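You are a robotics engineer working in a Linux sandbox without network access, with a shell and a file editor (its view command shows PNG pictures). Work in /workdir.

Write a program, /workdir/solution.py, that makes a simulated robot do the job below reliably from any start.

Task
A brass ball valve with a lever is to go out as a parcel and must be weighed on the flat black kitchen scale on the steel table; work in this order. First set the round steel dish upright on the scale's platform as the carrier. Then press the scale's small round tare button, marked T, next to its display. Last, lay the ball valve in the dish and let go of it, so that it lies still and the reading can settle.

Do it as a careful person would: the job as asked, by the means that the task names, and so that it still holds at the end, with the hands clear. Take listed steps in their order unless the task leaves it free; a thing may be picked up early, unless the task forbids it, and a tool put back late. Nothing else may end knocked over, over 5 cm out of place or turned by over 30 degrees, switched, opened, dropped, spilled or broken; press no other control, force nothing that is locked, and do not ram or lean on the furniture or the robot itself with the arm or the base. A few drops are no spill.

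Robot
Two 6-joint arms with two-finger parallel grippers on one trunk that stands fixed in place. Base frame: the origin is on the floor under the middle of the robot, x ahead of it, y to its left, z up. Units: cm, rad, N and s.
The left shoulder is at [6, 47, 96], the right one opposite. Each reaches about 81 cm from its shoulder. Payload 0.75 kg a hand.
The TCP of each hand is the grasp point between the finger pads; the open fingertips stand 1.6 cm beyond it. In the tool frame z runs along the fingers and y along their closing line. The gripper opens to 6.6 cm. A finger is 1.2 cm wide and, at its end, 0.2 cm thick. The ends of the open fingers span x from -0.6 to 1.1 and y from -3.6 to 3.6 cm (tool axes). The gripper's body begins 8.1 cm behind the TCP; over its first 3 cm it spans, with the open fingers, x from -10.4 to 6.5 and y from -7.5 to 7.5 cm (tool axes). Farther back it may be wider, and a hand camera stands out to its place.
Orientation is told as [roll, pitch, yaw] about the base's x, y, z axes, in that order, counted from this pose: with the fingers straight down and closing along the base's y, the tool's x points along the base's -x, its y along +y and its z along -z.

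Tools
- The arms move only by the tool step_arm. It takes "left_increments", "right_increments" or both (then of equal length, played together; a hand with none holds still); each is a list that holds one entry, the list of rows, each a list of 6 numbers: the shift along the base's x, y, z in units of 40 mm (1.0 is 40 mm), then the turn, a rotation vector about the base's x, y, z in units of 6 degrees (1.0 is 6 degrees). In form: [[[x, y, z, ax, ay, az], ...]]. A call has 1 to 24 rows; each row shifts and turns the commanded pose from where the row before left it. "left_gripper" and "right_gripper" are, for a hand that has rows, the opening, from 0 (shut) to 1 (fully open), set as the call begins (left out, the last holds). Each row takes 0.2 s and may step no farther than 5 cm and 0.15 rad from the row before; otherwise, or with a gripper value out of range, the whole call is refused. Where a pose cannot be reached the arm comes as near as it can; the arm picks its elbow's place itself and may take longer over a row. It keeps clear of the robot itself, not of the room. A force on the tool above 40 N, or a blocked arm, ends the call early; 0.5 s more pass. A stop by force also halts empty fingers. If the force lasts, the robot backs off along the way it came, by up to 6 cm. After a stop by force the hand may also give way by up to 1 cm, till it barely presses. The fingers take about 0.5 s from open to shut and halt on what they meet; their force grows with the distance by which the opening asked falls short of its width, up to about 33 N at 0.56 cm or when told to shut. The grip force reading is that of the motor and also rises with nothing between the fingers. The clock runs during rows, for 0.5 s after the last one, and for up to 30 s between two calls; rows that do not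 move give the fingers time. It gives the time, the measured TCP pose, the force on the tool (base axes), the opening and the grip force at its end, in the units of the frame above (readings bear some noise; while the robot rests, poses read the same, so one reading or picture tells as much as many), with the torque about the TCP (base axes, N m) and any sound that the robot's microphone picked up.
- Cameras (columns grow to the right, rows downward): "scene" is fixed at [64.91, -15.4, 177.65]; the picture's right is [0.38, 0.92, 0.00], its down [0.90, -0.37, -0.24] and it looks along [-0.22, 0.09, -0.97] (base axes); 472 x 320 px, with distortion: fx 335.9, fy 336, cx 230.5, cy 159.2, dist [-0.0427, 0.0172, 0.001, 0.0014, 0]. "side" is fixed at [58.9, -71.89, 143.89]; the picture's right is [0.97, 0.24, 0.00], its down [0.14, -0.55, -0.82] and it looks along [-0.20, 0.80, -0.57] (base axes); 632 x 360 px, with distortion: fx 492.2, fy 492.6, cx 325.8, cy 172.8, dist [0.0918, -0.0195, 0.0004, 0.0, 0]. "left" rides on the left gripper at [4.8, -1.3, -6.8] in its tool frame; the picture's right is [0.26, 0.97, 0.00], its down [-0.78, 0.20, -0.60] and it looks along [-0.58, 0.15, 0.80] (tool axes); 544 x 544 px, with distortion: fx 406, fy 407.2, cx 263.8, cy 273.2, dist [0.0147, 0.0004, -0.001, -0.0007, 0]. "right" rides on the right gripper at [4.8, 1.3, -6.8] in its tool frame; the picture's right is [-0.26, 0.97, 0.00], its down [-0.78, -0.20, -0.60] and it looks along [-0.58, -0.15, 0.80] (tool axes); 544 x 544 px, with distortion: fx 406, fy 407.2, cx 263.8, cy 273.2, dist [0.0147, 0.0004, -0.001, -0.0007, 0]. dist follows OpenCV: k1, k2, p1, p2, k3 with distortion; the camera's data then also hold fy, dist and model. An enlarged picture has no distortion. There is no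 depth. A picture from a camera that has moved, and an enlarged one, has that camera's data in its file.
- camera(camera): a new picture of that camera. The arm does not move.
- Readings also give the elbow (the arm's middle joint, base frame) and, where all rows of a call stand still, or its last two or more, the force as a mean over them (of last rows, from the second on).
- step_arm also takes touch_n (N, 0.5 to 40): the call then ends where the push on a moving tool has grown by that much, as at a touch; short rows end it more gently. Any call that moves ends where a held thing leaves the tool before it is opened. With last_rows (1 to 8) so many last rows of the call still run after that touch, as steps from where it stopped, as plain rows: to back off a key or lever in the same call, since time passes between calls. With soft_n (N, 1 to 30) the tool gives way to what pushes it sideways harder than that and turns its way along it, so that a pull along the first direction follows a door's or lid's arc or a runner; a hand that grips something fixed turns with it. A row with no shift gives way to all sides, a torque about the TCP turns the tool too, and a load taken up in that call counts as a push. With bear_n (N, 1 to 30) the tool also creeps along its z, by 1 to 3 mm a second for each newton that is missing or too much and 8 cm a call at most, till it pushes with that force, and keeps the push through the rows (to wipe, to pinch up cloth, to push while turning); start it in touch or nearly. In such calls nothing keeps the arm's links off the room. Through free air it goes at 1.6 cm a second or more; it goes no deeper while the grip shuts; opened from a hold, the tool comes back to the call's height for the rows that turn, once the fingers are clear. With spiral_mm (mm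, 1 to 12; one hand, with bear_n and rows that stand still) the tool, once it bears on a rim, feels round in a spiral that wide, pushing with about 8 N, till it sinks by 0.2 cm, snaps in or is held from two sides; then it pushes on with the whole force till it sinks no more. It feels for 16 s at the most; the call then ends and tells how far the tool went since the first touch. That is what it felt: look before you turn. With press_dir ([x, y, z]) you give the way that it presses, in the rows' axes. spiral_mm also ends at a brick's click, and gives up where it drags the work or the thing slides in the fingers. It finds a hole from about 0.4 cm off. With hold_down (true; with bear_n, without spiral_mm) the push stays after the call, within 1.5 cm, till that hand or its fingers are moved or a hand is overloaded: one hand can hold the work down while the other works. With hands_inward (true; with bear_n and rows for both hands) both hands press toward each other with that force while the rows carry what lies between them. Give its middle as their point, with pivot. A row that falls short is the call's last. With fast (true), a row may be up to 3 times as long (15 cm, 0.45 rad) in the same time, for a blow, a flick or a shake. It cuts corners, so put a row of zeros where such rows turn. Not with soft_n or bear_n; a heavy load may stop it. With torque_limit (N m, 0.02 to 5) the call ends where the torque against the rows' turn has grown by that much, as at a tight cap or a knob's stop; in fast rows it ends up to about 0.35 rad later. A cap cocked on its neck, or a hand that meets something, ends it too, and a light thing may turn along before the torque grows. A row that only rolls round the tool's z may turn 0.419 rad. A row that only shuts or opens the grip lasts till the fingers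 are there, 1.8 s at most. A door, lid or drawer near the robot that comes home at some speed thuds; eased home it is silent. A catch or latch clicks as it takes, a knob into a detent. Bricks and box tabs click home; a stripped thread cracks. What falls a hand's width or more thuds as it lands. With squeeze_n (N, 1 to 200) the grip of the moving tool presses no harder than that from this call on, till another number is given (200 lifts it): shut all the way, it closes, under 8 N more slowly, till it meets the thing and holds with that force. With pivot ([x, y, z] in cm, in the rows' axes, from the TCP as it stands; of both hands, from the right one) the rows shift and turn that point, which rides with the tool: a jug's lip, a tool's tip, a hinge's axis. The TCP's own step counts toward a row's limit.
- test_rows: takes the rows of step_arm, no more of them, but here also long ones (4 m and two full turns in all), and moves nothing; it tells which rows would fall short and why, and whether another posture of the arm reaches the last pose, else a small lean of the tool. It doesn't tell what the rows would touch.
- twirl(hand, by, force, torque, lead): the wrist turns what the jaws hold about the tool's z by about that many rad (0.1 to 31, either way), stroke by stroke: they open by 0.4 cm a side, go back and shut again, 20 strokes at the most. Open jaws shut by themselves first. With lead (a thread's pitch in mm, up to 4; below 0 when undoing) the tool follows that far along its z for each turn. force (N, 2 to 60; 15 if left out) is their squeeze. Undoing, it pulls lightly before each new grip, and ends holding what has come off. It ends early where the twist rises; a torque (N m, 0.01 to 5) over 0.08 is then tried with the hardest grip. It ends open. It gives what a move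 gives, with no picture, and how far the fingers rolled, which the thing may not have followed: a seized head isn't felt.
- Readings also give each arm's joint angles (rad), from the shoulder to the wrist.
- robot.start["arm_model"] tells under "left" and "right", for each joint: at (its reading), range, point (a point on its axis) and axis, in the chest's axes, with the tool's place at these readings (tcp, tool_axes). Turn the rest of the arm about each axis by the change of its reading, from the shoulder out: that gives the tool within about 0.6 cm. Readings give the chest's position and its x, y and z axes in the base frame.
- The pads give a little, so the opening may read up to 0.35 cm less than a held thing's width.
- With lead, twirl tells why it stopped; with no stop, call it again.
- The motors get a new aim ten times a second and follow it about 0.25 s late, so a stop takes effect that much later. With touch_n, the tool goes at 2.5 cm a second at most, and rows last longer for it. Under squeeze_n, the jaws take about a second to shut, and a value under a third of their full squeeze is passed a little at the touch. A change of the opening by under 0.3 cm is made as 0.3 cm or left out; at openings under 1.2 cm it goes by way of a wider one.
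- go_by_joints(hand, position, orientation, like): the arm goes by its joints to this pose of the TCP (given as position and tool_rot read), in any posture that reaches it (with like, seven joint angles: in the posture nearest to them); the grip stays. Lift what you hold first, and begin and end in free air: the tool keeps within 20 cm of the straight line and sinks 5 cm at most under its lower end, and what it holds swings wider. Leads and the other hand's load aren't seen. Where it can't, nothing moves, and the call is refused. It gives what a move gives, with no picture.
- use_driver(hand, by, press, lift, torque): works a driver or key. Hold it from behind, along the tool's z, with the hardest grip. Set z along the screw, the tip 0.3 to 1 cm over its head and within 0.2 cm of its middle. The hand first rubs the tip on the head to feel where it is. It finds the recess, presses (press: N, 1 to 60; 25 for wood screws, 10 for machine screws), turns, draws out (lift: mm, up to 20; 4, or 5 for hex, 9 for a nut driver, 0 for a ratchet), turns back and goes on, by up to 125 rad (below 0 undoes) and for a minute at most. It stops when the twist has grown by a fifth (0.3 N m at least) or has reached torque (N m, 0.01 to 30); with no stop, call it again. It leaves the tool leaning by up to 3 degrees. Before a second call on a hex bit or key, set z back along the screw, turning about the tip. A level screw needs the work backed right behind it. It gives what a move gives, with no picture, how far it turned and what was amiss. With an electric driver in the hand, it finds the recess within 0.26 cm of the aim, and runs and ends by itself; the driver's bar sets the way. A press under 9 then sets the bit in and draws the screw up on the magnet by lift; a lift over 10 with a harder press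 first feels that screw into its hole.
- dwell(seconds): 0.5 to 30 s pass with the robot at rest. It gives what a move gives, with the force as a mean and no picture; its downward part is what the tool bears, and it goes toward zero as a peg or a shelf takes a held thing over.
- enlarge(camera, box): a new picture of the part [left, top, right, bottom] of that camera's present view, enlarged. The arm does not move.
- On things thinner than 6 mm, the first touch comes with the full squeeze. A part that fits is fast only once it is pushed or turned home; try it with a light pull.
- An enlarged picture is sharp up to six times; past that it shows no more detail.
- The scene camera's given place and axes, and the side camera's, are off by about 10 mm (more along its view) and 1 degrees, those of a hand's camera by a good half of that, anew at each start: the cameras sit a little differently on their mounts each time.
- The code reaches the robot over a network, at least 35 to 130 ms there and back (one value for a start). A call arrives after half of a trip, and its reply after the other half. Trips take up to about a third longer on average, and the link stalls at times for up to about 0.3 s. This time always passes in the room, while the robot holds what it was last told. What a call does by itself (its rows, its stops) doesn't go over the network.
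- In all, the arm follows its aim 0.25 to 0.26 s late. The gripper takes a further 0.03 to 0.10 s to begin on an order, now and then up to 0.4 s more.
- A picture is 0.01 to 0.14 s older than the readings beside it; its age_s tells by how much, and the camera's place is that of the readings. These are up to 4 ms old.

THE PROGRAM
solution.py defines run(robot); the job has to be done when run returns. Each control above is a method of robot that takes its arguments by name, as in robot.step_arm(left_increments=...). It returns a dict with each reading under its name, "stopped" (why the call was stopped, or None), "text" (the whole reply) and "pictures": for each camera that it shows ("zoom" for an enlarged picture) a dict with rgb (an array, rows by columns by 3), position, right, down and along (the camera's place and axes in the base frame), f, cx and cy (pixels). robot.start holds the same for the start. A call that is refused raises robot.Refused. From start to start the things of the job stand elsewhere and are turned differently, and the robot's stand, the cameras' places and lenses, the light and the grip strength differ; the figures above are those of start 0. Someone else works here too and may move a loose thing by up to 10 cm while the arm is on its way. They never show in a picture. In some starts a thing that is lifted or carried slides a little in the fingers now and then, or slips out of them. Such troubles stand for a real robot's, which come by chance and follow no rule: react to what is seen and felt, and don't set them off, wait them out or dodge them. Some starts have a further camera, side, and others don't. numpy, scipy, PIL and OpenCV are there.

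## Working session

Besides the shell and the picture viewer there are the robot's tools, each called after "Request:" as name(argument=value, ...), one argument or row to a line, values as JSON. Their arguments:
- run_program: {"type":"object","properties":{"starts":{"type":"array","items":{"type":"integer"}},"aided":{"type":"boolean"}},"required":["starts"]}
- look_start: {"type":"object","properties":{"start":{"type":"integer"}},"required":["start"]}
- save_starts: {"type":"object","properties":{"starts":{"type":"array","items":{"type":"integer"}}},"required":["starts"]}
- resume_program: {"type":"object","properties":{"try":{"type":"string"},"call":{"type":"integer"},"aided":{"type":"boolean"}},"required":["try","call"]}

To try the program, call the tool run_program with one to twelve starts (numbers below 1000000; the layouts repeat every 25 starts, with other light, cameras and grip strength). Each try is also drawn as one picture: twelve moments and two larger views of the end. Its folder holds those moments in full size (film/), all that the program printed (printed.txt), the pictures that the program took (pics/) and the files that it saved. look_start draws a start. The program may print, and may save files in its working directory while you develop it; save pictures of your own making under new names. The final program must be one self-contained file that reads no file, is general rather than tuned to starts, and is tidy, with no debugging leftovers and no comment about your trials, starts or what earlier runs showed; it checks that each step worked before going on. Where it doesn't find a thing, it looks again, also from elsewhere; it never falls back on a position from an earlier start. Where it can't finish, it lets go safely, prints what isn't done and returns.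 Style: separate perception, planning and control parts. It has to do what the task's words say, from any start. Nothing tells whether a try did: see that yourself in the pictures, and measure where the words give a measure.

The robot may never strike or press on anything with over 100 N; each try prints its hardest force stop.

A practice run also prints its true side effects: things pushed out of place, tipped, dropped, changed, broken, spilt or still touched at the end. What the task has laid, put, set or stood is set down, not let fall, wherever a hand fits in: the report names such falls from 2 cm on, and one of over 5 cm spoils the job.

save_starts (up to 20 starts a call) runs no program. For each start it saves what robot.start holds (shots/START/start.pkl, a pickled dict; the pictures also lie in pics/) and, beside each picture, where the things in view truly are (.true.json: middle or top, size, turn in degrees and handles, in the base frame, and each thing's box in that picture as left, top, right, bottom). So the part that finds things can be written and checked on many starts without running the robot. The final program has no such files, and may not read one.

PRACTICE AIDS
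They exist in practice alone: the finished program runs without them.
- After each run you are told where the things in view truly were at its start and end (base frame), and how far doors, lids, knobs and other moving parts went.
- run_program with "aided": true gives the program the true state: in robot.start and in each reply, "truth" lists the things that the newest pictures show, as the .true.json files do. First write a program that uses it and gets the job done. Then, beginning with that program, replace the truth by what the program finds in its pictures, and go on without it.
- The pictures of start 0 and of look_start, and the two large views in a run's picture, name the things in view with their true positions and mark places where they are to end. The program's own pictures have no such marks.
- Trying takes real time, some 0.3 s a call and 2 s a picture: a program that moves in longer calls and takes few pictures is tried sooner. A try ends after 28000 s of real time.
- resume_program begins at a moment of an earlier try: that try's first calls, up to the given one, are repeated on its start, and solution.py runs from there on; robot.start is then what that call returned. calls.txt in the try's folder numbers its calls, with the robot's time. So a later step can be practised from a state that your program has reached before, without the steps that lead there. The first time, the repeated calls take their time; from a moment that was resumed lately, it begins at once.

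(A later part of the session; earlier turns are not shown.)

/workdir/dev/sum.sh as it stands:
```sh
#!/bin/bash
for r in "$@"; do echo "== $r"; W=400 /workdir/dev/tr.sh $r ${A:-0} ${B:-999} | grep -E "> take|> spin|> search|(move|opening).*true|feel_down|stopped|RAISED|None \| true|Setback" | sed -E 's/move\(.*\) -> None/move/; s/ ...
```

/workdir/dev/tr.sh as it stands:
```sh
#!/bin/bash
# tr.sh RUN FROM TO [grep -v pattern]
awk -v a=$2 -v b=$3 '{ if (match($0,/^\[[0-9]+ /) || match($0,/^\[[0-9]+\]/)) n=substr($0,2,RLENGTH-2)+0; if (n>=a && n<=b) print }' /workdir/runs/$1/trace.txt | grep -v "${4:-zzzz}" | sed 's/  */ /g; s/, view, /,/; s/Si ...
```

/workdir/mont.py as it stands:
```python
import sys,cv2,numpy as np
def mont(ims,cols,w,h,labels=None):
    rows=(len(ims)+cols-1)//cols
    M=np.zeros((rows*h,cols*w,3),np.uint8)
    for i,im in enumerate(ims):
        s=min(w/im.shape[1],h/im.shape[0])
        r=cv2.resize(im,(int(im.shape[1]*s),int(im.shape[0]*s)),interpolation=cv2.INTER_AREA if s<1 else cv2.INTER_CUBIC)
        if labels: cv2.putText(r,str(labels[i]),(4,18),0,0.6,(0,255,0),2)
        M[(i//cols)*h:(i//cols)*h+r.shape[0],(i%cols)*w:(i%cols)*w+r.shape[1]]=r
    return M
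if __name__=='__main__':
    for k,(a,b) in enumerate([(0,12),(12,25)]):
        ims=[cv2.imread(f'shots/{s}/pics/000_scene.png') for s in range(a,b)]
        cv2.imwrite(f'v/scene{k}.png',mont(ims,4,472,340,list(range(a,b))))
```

```bash
cd /workdir && cat src/d_control.py; dev/sum.sh 012_start119 012_start112; ls runs/012_start119 runs/012_start119/film
```

```text
# ======================================================================================== Control

class Arm(Linkage):
    """Moves one hand. Each joint is aimed past its goal by what it gives to weight and friction."""
    SLACK = np.array([0.002, 0.0, 0.007, 0.002, 0.004, 0.002])
    SAG, LOAD_SAG, SHOULDER_SLACK = 5.9e-4, 2.0e-4, 4.2e-4  # for each cm that the wrist is out

    def __init__(self, robot, hand):
        side = 1 if hand == "left" else -1
        super().__init__(np.add(robot.start["chest position"], (6.0, 47.0 * side, 0.0)))
        self.robot, self.hand = robot, hand
        self.home = shift(29.0, 33.0 * side, 110.0) @ leaning(0.0, 0.0)
        self.state = robot.start
        self.opening = FULL_OPENING
        self.loaded = False
        self.stalls = 0
        self.rebase()

    def measured(self):
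        pose = shift(*self.state[f"{self.hand}_position"])
        pose[:3, :3] = Rotation.from_euler("xyz", self.state[f"{self.hand}_tool_rot"]).as_matrix()
        return pose @ turn("y", np.pi)

    def pose(self):
        return twisted(self.measured(), self.skew)

    def width(self):
        return self.state[f"{self.hand}_gripper_width"]

    def holds_something(self):
        return self.opening == 0.0 and self.width() > 0.1

    def heard(self, sound):
        return sound in str(self.state.get("heard"))

    def overshot(self, joints):
        """The pose to aim at so that the joints come to rest at these angles."""
        out = self.UPPER_ARM * np.cos(joints[1]) + self.FOREARM * np.cos(joints[1] - joints[2])
        give = self.SLACK * self.way
        give[1] = out * (self.SAG + self.LOAD_SAG * self.loaded + self.SHOULDER_SLACK * self.way[1])
        return self.reading(joints + give)

    def rebase(self):
        """Take the commanded pose to lie where the tool is, as it does after a stop."""
        self.aim, self.way = self.measured(), np.zeros(6)
        neutral = self.overshot(self.joints(self.aim))
        self.offset = origin(self.aim) - origin(neutral)
        self.tilt = inverse(shift(*self.offset) @ neutral) @ self.aim

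    def aims_for(self, tools, since):
        """The commands that make the tool pass these poses, coming from the pose since."""
        last, aims = self.joints(self.as_read(since)), []
        for joints in self.joints(self.as_read(tools)):
            moving = abs(joints - last) > 0.0015
            self.way = np.where(moving, np.sign(joints - last), self.way)
            last = np.where(moving, joints, last)
            aims.append(shift(*self.offset) @ self.overshot(joints) @ self.tilt)
        return aims

    def send(self, aims, **options):
        """Command the tool through these poses, a row for each; tells whether it got through.

        With the arm stretched, the joints' friction alone may read as an overload and stall it.
        A few such stalls leave the caller to go on; any other stop is a setback.
        """
        rows = []
        for aim in aims:
            step, twist = origin(aim) - origin(self.aim), rotation_between(self.aim, aim)
            count = 1 + int(max(np.linalg.norm(step) / 4.5, np.linalg.norm(twist) / 0.14))
            rows += [(np.r_[step / 4.0, twist / (6 * DEG)] / count).tolist()] * count
            self.aim = aim
        for first in range(0, len(rows), 24):
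            options[f"{self.hand}_increments"] = [rows[first:first + 24]]
            self.state = self.robot.step_arm(**options)
            stop = self.state["stopped"]
            if stop or "out of reach" in self.state["text"]:
                self.rebase()
                self.stalls += 1
                if stop and "force" in stop and self.stretch(self.aim) > 53 and self.stalls <= 6:
                    return False
                self.stalls = 0
                raise Setback(f"the {self.hand} arm was held up: {stop or 'out of reach'}")
        self.stalls = 0
        return True

    def glide(self, knots, pace):
        """Command a smooth way through the poses, at about pace cm a row."""
        ends = np.stack([self.pose(), *knots])
        shifts = np.linalg.norm(np.diff(origin(ends), axis=0), axis=1)
        turns = np.linalg.norm(rotation_between(ends[:-1], ends[1:]), axis=1)
        legs = np.maximum(shifts / pace, turns / min(0.1, 0.06 * pace)) + 1e-6
        marks = np.r_[0, np.cumsum(legs)]
        even = np.linspace(0, 1, int(1.25 * marks[-1]) + 2)[1:]
        along = marks[-1] * (even - 0.4 * np.sin(2 * np.pi * even) / (2 * np.pi))
        leg = np.searchsorted(marks, along).clip(1, len(legs)) - 1
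        tools = blend(ends[leg], ends[leg + 1], (along - marks[leg]) / legs[leg])
        while not self.send(self.aims_for(np.concatenate([tools, tools[-1:]]), self.pose())):
            tools = tools[np.linalg.norm(origin(tools) - origin(self.pose()), axis=1).argmin():]

    def move(self, knots, pace, tolerance=np.inf):
        """Go through the poses and learn from the miss; try twice more to get within tolerance."""
        goal = knots[-1]
        for attempt in range(3):
            self.glide([goal] if attempt else knots, pace)
            miss = origin(goal) - origin(self.pose())
            if np.linalg.norm(miss) > (1.6 if attempt == 2 else 3.5):
                raise Setback(f"the {self.hand} hand did not get to its goal")
            self.offset += 0.7 * miss
            self.tilt = self.tilt @ blend(np.eye(4), inverse(shift(*miss) @ self.pose()) @ goal, 0.7)
            if np.linalg.norm(miss) < tolerance:
                return

    def feel_down(self, lowest, press):
        """Sink toward a pose, till a click or till the tool stays press cm behind its aim.

        Tells whether it met something.
        """
        last = self.pose()
        for above in np.arange(last[2, 3] - lowest[2, 3] - 0.4, -press - 0.4, -0.4):
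            goal = shift(0, 0, above) @ lowest
            self.send(self.aims_for(blend(last, goal, (0.5, 1.0)), last))
            last, miss = goal, origin(goal) - origin(self.pose())
            if self.heard("click") or -miss[2] > press:
                return True
            if -miss[2] < 0.3:
                self.offset[:2] += 0.4 * miss[:2]
        return False

    def ease(self):
        """Stop pressing and bearing, without moving."""
        self.way, self.loaded = np.zeros(6), False
        self.send(self.aims_for(self.pose()[None], self.pose()))

    def set_opening(self, opening):
        if opening != self.opening or (opening and abs(self.width() - opening) > 0.5):
            self.opening = opening
            while not self.send([self.aim] * 4, **{f"{self.hand}_gripper": opening / FULL_OPENING}):
                continue


class Body:
    """Both arms, moved along planned routes through the world as it is believed to be."""

    def __init__(self, robot, world):
        self.arms = {hand: Arm(robot, hand) for hand in HANDS}
        self.world = world

    def travel(self, arm, goal, load=None, tolerance=np.inf):
        if load:
            route = plan_route(arm, self.world.without(load.name), arm.pose(), goal, arm.width(), load)
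        else:
            route = plan_route(arm, self.world, arm.pose(), goal, arm.opening)
        arm.move(route, 1.6 if load else 3.0, tolerance)

    def go_home(self):
        for arm in self.arms.values():
            if np.linalg.norm(origin(arm.pose()) - origin(arm.home)) > 3:
                self.travel(arm, arm.home)
            arm.set_opening(FULL_OPENING)
== 012_start119
[18] TAKE left (dish at [-3.2 6.24 3.35] lean 15 askew 0 open 4.2))
[26] opening left 0.0 w 0.27 | true [40.6, -5.2, 87.2] yaw -149.0 tilt 2
[27] move left err [ 0.08 0.01 -0.16]  w 0.23| true [40.7, -5.1, 89.4] yaw -149.0 tilt 2
[29] move left err [-0.21 0.06 0.07]  w 0.23| true [53.9, 23.9, 90.3] yaw -150.0 tilt 1
[36] feel 88.47 -> True [50.82 30.08 90.91] w 0.23
[38] opening left 4.2 w 4.21 | true [54.4, 23.8, 88.9] yaw -150.0
[52] feel 87.55 -> True [43.72 17.91 88.54] yaw 143  w 0.00
[61] TAKE right (valve at [-3.17 0. 0.61] lean 42 askew 0 open 6.6))
[67] opening right 0.0 w 2.57 | true [62.3, -4.4, 87.2] yaw 38.0
[68] move right err [-0.19 -0.05 -0.21]  w 2.57| true [62.0, -4.5, 89.5] yaw 38.0 tilt 1
[69] move right err [0.03 0.02 0.41]  w 2.57| true [41.8, 7.2, 90.1] yaw 15.0 tilt 2
[78] feel 85.69 -> True [38.26 6.63 87.4 ] w 2.57
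[80] opening right 6.6 w 6.55 | true [42.0, 7.3, 87.2] yaw 15.0
[85] TAKE left (valve at [-2.7 0. 0.6] lean 0 askew 0 open 5.0))
[92] opening left 0.0 w 2.57 | true [41.8, 7.3, 87.3] yaw 15.0 tilt 4
[93] move left err [-0.04 0.13 0.12]  w 2.57| true [41.8, 7.5, 89.9] yaw 16.0 tilt 4
[ !! stopped at call 94 stopped in row 8 (left hand): the held thing left the tool; the commanded pose is now the stretch ['54.1',
[94] move(2..[51.83 23.27 94.92] yaw -170, 1.60, 0.70) RAISED 
Setback: the left arm was held up: stopped in row 8 (left hand): the held thing left the tool; the commanded pose is now the measu
[96] opening left 5.0 w 4.95 | true [41.5, 13.9, 86.8] yaw 8.0 tilt 71
[102] TAKE left (valve at [-2.7 0. 0.6] lean 0 askew 0 open 5.0))
[109] opening left 0.0 w 2.61 | true [41.5, 13.9, 86.9] yaw 8.0 tilt 69
[ !! stopped at call 110 stopped in row 6 (left hand): the held thing left the tool; the commanded pose is now the stretch ['48.6'
[110] move(1..[38.96 13.03 89.6 ] yaw -172, 0.70) RAISED 
Setback: the left arm was held up: stopped in row 6 (left hand): the held thing left the tool; the commanded pose is now the measu
[112] opening left 5.0 w 4.99 | true [41.3, 13.7, 86.8] yaw 10.0 tilt 72
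[118] TAKE left (valve at [-2.7 0. 0.6] lean 0 askew 0 open 5.0))
[125] opening left 0.0 w 2.61 | true [41.3, 13.7, 86.9] yaw 10.0 tilt 70
[ !! stopped at call 126 stopped in row 6 (left hand): the held thing left the tool; the commanded pose is now the stretch ['48.5'
[126] move(1..[38.73 12.74 89.62] yaw -170, 0.70) RAISED 
Setback: the left arm was held up: stopped in row 6 (left hand): the held thing left the tool; the commanded pose is now the measu
[ !! stopped at call 127 stopped in row 1 (left hand): the held thing left the tool; the commanded pose is now the stretch ['49.2'
Setback: the left arm was held up: stopped in row 1 (left hand): the held thing left the tool; the commanded pose is now the measu
[129] opening left 5.0 w 4.99 | true [41.0, 13.7, 86.8] yaw 10.0 tilt 72
[135] TAKE left (valve at [-2.7 0. 0.6] lean 0 askew 0 open 5.0))
[142] opening left 0.0 w 2.57 | true [40.8, 13.9, 87.0] yaw 10.0 tilt 68
[143] move left err [-0.03 0.06 -0.27]  w 2.57| true [41.1, 13.9, 89.2] yaw 11.0 tilt 67
[144] move left err [-0.19 -0.1 0.36]  w 2.57| true [54.3, 24.2, 95.2] yaw 10.0 tilt 68
[160] feel 88.77 -> True [51.59 23.2 89.94] w 2.57
[162] opening left 5.0 w 4.95 | true [54.4, 25.1, 89.8] yaw 12.0 tilt 105
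== 012_start112
[18] TAKE left (dish at [-5.87 3.75 3.19] lean 31 askew -0 open 4.2))
[22] follow(dish, left) RAISED | true [38.5, -5.4, 87.1] yaw 86.0
Setback: the dish has been moved
[27] TAKE left (dish at [-1.47 6.85 3.35] lean 15 askew 0 open 4.2))
[34] opening left 0.0 w 0.37 | true [38.5, -5.5, 87.1] yaw 87.0
[35] move left err [-0.11 0.11 -0.4 ]  w 0.34| true [38.6, -5.2, 88.9] yaw 88.0 tilt 2
[36] move left err [-0.04 -0.08 0.37]  w 0.34| true [54.0, 11.2, 91.3] yaw 87.0 tilt 1
[46] feel 88.77 -> True [52.02 17.72 90.48] w 0.34
[48] opening left 4.2 w 4.25 | true [54.2, 11.1, 88.9] yaw 88.0
[61] feel 87.66 -> True [43.23 5.52 88.75] w 0.00
[70] TAKE right (valve at [-3.09 0. 0.63] lean 35 askew 0 open 6.6))
[76] opening right 0.0 w 2.55 | true [66.6, -14.1, 87.2] yaw 12.0
[ !! stopped at call 77 stopped in row 6 (right hand): the held thing left the tool; the commanded pose is now the stretch ['42.8'
[77] move(1..[ 62.82 -13.61 90.15] yaw -168 tilt 35, 0.70) RAISED 
Setback: the right arm was held up: stopped in row 6 (right hand): the held thing left the tool; the commanded pose is now the mea
[79] opening right 6.6 w 6.60 | true [66.3, -14.3, 87.2] yaw 9.0
[86] TAKE right (valve at [-3.09 0. 0.63] lean 35 askew 0 open 6.6))
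[92] opening right 0.0 w 2.55 | true [66.4, -14.3, 87.2] yaw 10.0
[93] move right err [-0.15 -0.02 -0.1 ]  w 2.55| true [66.1, -14.3, 89.6] yaw 10.0 tilt 1
[95] move right err [0.06 0.03 0.35]  w 2.55| true [36.8, -5.7, 90.1] yaw -31.0 tilt 2
[104] feel 86. -> True [33.54 -2.44 87.53] w 2.55
[106] opening right 6.6 w 6.56 | true [37.0, -5.7, 87.2] yaw -30.0
[111] TAKE left (valve at [-0.06 0. 0.65] lean 28 askew 0 open 6.6))
[117] opening left 0.0 w 3.30 | true [37.0, -5.8, 87.2] yaw -30.0
[118] move left err [-0.03 -0.04 0.13]  w 3.30| true [36.9, -5.8, 89.7] yaw -30.0 tilt 1
[119] move left err [-0.06 -0.02 0.05]  w 3.26| true [54.2, 10.6, 94.7] yaw -28.0 tilt 1
[133] feel 89.09 -> True [54.04 10.22 91.03] w 3.26
[135] opening left 6.6 w 6.56 | true [54.4, 10.7, 90.4] yaw -27.0
runs/012_start119:
calls.txt
film
film.png
log.pkl
pics
printed.txt
solution.py
trace.txt

runs/012_start119/film:
00_0s.png
01_20s.png
02_32s.png
03_63s.png
04_87s.png
05_104s.png
06_125s.png
07_149s.png
08_183s.png
09_226s.png
10_261s.png
11_302s.png
```

```bash
cd /workdir && W=330 dev/tr.sh 012_start119 84 145 | head -80; sed -n 92,96p runs/012_start119/calls.txt | cut -c1-400
```

```text
[84] move(2..[37.56 11.36 98.87] yaw 132 tilt 5, 3.00, inf) -> None left err [0.05 0.09 0.1 ] F [-12.1, 15.7, -5.7] w 6.59
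[85] sight(valve,True) -> ([42.09 7.21 86.61] yaw 14 cam [ 0.3 -0.4 0.46] score 0.98) | true [42.0, 7.3, 87.2] yaw 15.0
[85] plan_handling(valve, False, left) -> Transfer(left Grip(valve at [-2.7 0. 0.6] lean 0 askew 0 open 5.0) to [54.49 23.74 89.67] yaw 10 final True cost 1.2) 
[85] > take(left, Grip(valve at [-2.7 0. 0.6] lean 0 askew 0 open 5.0))
[86] opening left 5.0 w 4.99 
[87] move(2..[39.47 6.54 94.01] yaw -166, 3.00, inf) -> None left err [-0.14 -0.16 -0.07] F [-14.5, 19.2, -4.6] w 4.99
[88] follow(valve, left) -> [-0.1 -0.02 0. ] yaw 0 [41.99 7.18 86.6 ] yaw 15| true [42.0, 7.3, 87.2] yaw 15.0
[89] move(1..[39.39 6.48 90.26] yaw -165, 0.80, inf) -> None left err [-0.03 -0.17 -0.09] F [4.8, -6.5, 6.3] w 4.99
[90] follow(valve, left) -> [-0.1 -0.03 0. ] yaw 0 [41.89 7.15 86.69] yaw 15| true [42.0, 7.3, 87.2] yaw 15.0
[91] move(1..[39.28 6.46 87.29] yaw -165, 0.80, 0.45) -> None left err [ 0.06 -0.07 0.25] F [3.0, -4.2, 6.7] w 4.99
[92] opening left 0.0 w 2.57 | true [41.8, 7.3, 87.3] yaw 15.0 tilt 4
[93] move(1..[39.28 6.46 89.79] yaw -165, 0.70) -> None left err [-0.04 0.13 0.12] F [-1.8, 2.5, -11.7] w 2.57| true [41.8, 7.5, 89.9] yaw 16.0 tilt 4
[93] > put(left, Grip(valve at [-2.7 0. 0.6] lean 0 askew 0 open 5.0), [54.49 23.74 89.67] yaw 10, True)
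[ !! stopped at call 94 stopped in row 8 (left hand): the held thing left the tool; the commanded pose is now the stretch ['54.1', '43.2']
[94] move(2..[51.83 23.27 94.92] yaw -170, 1.60, 0.70) RAISED 
Setback: the left arm was held up: stopped in row 8 (left hand): the held thing left the tool; the commanded pose is now the measured one
[96] opening left 5.0 w 4.95 | true [41.5, 13.9, 86.8] yaw 8.0 tilt 71
[97] move(1..[ 41.98 13.69 101.67] yaw -170 tilt 1, 1.00) -> None left err [-0.07 0.09 -0.84] F [-0.7, 1.7, -9.8] w 4.95
[97] > survey()
[98] move(2..[ 29. 33. 110.] yaw 180, 3.00, inf) -> None left err [ 0.07 -0.09 -0.28] F [12.1, -8.8, 6.6] w 4.95
[99] opening left 6.6 w 6.55 
[100] sight(scale,False) -> ([51.95 23.73 86.83] yaw -0 cam [ 0. -0. -0.] score 0.89) | true [52.0, 23.8, 85.9] yaw -90.0
[100] sight(dish,False) -> ([54.49 23.74 86.67] yaw 0 cam [-0. -0. -0.] score 0.80) | true [54.4, 23.8, 88.9] yaw -150.0
[100] sight(valve,False) -> ([41.64 13.12 86.57] yaw 12 tilt 85 score 0.82) | true [41.5, 13.9, 86.8] yaw 8.0 tilt 71
[100] plan_handling(valve, False) -> Transfer(left Grip(valve at [-3.05 0. 0.64] lean 14 askew 0 open 6.6) to [54.49 23.74 89.67] yaw 100 final True cost 0.4) 
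[100] > inspect(left, valve)
[101] move(2..[37.78 15.89 99.33] yaw 136, 3.00, inf) -> None left err [0.04 0.17 0.08] F [-12.3, 13.4, -5.6] w 6.55
[102] sight(valve,True) -> ([41.72 13.47 86.58] yaw 5 tilt 69 cam [0.62 0.02 0.67] score 0.86) | true [41.5, 13.9, 86.8] yaw 8.0 tilt 71
[102] plan_handling(valve, False, left) -> Transfer(left Grip(valve at [-2.7 0. 0.6] lean 0 askew 0 open 5.0) to [54.49 23.74 89.67] yaw 0 final True cost 0.9) 
[102] > take(left, Grip(valve at [-2.7 0. 0.6] lean 0 askew 0 open 5.0))
[103] opening left 5.0 w 4.95 
[104] move(2..[39.03 13.22 93.98] yaw -175, 3.00, inf) -> None left err [ 0. -0.05 -0.07] F [-12.9, 14.8, -1.4] w 4.95
[105] follow(valve, left) -> [-0.06 -0.01 0. ] yaw 0 [41.65 13.46 86.47] yaw 8 tilt 84| true [41.5, 13.9, 86.8] yaw 8.0 tilt 71
[106] move(1..[38.98 13.08 90.13] yaw -172, 0.80, inf) -> None left err [-0.02 -0.06 0.03] F [2.4, -1.9, 6.7] w 4.95
[107] follow(valve, left) -> [-0.02 -0.04 0. ] yaw 0 [41.63 13.42 86.5 ] yaw 8 tilt 82| true [41.5, 13.9, 86.8] yaw 8.0 tilt 71
[108] move(1..[38.96 13.03 87.1 ] yaw -172, 0.80, 0.45) -> None left err [ 0.02 -0.12 0.01] F [3.0, -2.9, 6.7] w 4.95
[109] opening left 0.0 w 2.61 | true [41.5, 13.9, 86.9] yaw 8.0 tilt 69
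[ !! stopped at call 110 stopped in row 6 (left hand): the held thing left the tool; the commanded pose is now the stretch ['48.6', '43.2']
[110] move(1..[38.96 13.03 89.6 ] yaw -172, 0.70) RAISED 
Setback: the left arm was held up: stopped in row 6 (left hand): the held thing left the tool; the commanded pose is now the measured one
[112] opening left 5.0 w 4.99 | true [41.3, 13.7, 86.8] yaw 10.0 tilt 72
[113] move(1..[38.83 13.03 96.89] yaw -172 tilt 1, 1.00) -> None left err [-0.17 0.23 -0.82] F [-1.5, 1.1, -9.8] w 4.99
[113] > survey()
[114] move(2..[ 29. 33. 110.] yaw 180, 3.00, inf) -> None left err [ 0.15 -0.02 -0.32] F [11.0, -8.4, 7.8] w 4.99
[115] opening left 6.6 w 6.59 
[116] sight(scale,False) -> ([51.95 23.75 86.8 ] yaw -0 cam [-0. -0. 0.] score 0.90) | true [52.0, 23.8, 85.9] yaw -90.0
[116] sight(dish,False) -> ([54.5 23.75 86.67] yaw 0 cam [-0. -0. -0.] score 0.79) | true [54.4, 23.8, 88.9] yaw -150.0
[116] sight(valve,False) -> ([41.42 12.96 86.57] yaw 14 tilt 86 score 0.81) | true [41.3, 13.7, 86.8] yaw 10.0 tilt 72
[116] plan_handling(valve, False) -> Transfer(left Grip(valve at [-3.05 0. 0.64] lean 14 askew 0 open 6.6) to [54.5 23.75 89.67] yaw 100 final True cost 0.3) 
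[116] > inspect(left, valve)
[117] move(2..[37.58 15.74 99.32] yaw 136, 3.00, inf) -> None left err [0.01 0.01 0.11] F [-12.9, 15.1, -4.7] w 6.59
[118] sight(valve,True) -> ([41.33 13.34 86.55] yaw 7 tilt 76 cam [ 1.29 0.48 -0.07] score 0.86) | true [41.3, 13.7, 86.8] yaw 10.0 tilt 72
[118] plan_handling(valve, False, left) -> Transfer(left Grip(valve at [-2.7 0. 0.6] lean 0 askew 0 open 5.0) to [54.5 23.75 89.67] yaw 10 final True cost 0.9) 
[118] > take(left, Grip(valve at [-2.7 0. 0.6] lean 0 askew 0 open 5.0))
[119] opening left 5.0 w 4.99 
[120] move(2..[38.65 13.01 93.95] yaw -173, 3.00, inf) -> None left err [ 0.1 -0.01 -0.06] F [-13.3, 15.0, -2.8] w 4.99
[121] follow(valve, left) -> [ 0.08 -0.07 0. ] yaw 0 [41.41 13.28 86.55] yaw 10 tilt 87| true [41.3, 13.7, 86.8] yaw 10.0 tilt 72
[122] move(1..[38.75 12.81 90.21] yaw -170, 0.80, inf) -> None left err [-0.1 -0.01 0.1 ] F [2.6, -2.9, 6.1] w 4.99
[123] follow(valve, left) -> [-0.02 -0.07 0. ] yaw 0 [41.39 13.21 86.52] yaw 10 tilt 81| true [41.3, 13.7, 86.8] yaw 10.0 tilt 72
[124] move(1..[38.73 12.74 87.12] yaw -170, 0.80, 0.45) -> None left err [-0.08 -0.05 0.03] F [1.1, -1.1, 5.7] w 4.99
[125] opening left 0.0 w 2.61 | true [41.3, 13.7, 86.9] yaw 10.0 tilt 70
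[ !! stopped at call 126 stopped in row 6 (left hand): the held thing left the tool; the commanded pose is now the stretch ['48.5', '43.2']
[126] move(1..[38.73 12.74 89.62] yaw -170, 0.70) RAISED 
Setback: the left arm was held up: stopped in row 6 (left hand): the held thing left the tool; the commanded pose is now the measured one
[ !! stopped at call 127 stopped in row 1 (left hand): the held thing left the tool; the commanded pose is now the stretch ['49.2', '43.2']
Setback: the left arm was held up: stopped in row 1 (left hand): the held thing left the tool; the commanded pose is now the measured one
[129] opening left 5.0 w 4.99 | true [41.0, 13.7, 86.8] yaw 10.0 tilt 72
[130] move(1..[38.68 12.78 96.77] yaw -170, 1.00) -> None left err [-0.02 0.13 -0.4 ] F [-1.2, 2.3, -10.1] w 4.99
[130] > survey()
[131] move(2..[ 29. 33. 110.] yaw 180, 3.00, inf) -> None left err [-0.09 -0.23 -0.22] F [11.2, -8.7, 6.1] w 4.99
[132] opening left 6.6 w 6.59 
[133] sight(scale,False) -> ([51.95 23.75 86.77] yaw -0 cam [-0. -0. -0.] score 0.91) | true [52.0, 23.8, 85.9] yaw -90.0
[133] sight(dish,False) -> ([54.5 23.75 86.67] yaw 0 cam [-0. -0. -0.] score 0.80) | true [54.4, 23.8, 88.9] yaw -150.0
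[133] sight(valve,False) -> ([41.07 12.96 86.57] yaw 14 tilt 89 score 0.81) | true [41.0, 13.7, 86.8] yaw 10.0 tilt 72
[133] plan_handling(valve, False) -> Transfer(left Grip(valve at [-2.97 0. 0.65] lean 21 askew 0 open 6.6) to [54.5 23.75 89.67] yaw 80 final True cost 0.5) 
[133] > inspect(left, valve)
[134] move(2..[37.24 15.77 99.33] yaw 136, 3.00, inf) -> None left err [ 0.05 0.2 -0.08] F [-12.5, 13.7, -3.5] w 6.59
[135] sight(valve,True) -> ([41.31 13.28 86.51] yaw 8 tilt 71 cam [ 0.79 -0.39 0.82] score 0.86) | true [41.0, 13.7, 86.8] yaw 10.0 tilt 72
[135] plan_handling(valve, False, left) -> Transfer(left Grip(valve at [-2.7 0. 0.6] lean 0 askew 0 open 5.0) to [54.5 23.75 89.67] yaw 10 final True cost 0.9) 
[135] > take(left, Grip(valve at [-2.7 0. 0.6] lean 0 askew 0 open 5.0))
92 167.8 s step_arm
93 169.6 s step_arm
94 172.5 s step_arm
95 173.3 s step_arm
96 174.9 s step_arm
```

View /workdir/runs/012_start119/film.png

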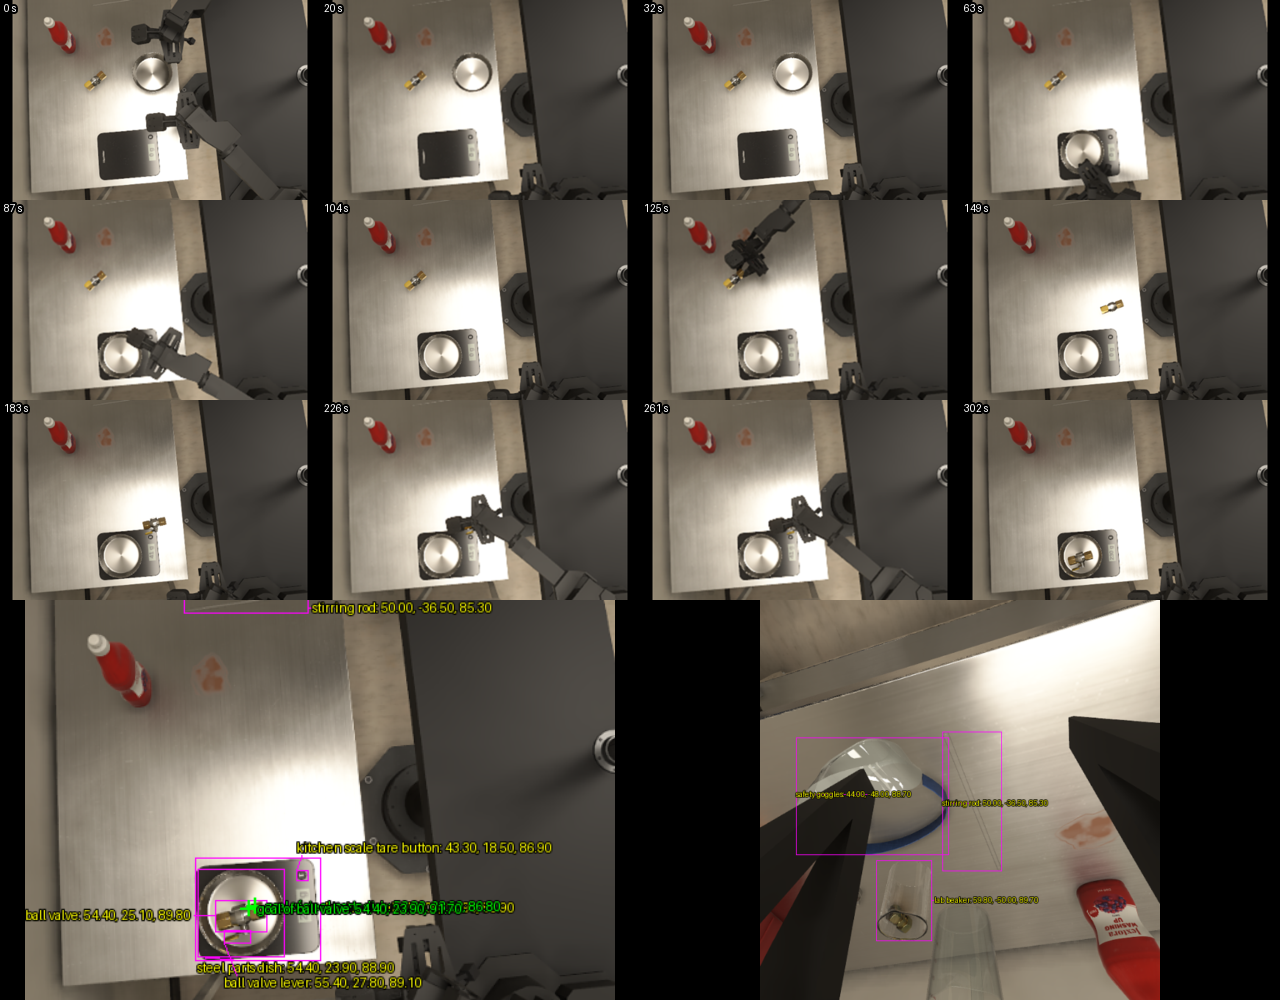

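```bash
cd /workdir; cat dev/pics.py; cat build.py; ls dev
```

```text
import sys,glob,cv2,os
sys.path.insert(0,'/workdir')
from mont import mont
r=sys.argv[1]; pat=sys.argv[2:] 
fs=sorted(glob.glob(f'/workdir/runs/{r}*/pics/*.png'))
fs=[f for f in fs if not os.path.basename(f).startswith('000') and (not pat or any(p in os.path.basename(f) for p in pat))]
n=len(fs); cols=2 if n<=4 else 3 if n<=9 else 4 if n<=12 else 5
w=1500//cols
cv2.imwrite('/workdir/v/p.png',mont([cv2.imread(f) for f in fs],cols,w,w,[os.path.basename(f)[:-4] for f in fs]))
import glob,sys
src=''.join(open(f).read() for f in sorted(glob.glob('/workdir/src/*.py')))
if 'final' not in sys.argv: src+=open('/workdir/dev/tail.py').read().replace('_EXTRA_',''.join(open(f).read() for f in sys.argv[1:]))
open('/workdir/solution.py','w').write(src)
compile(src,'solution.py','exec')
print('built',len(src.splitlines()),'lines', 'final' if 'final' in sys.argv else 'dev', sys.argv[1:])
a1.py
a2.py
a3.py
a4.py
a5.py
a6.py
a7.py
base.py
base2.py
cam.py
e1.py
e2.py
e3.py
e4.py
e5.py
ed.py
fit.py
fric.py
fric2.py
j2.py
joints.py
kin.py
lib.py
pics.py
sum.sh
t2.py
t3.py
t_fd.py
t_follow.py
t_fv.py
t_plan.py
tail.py
tr.sh
```

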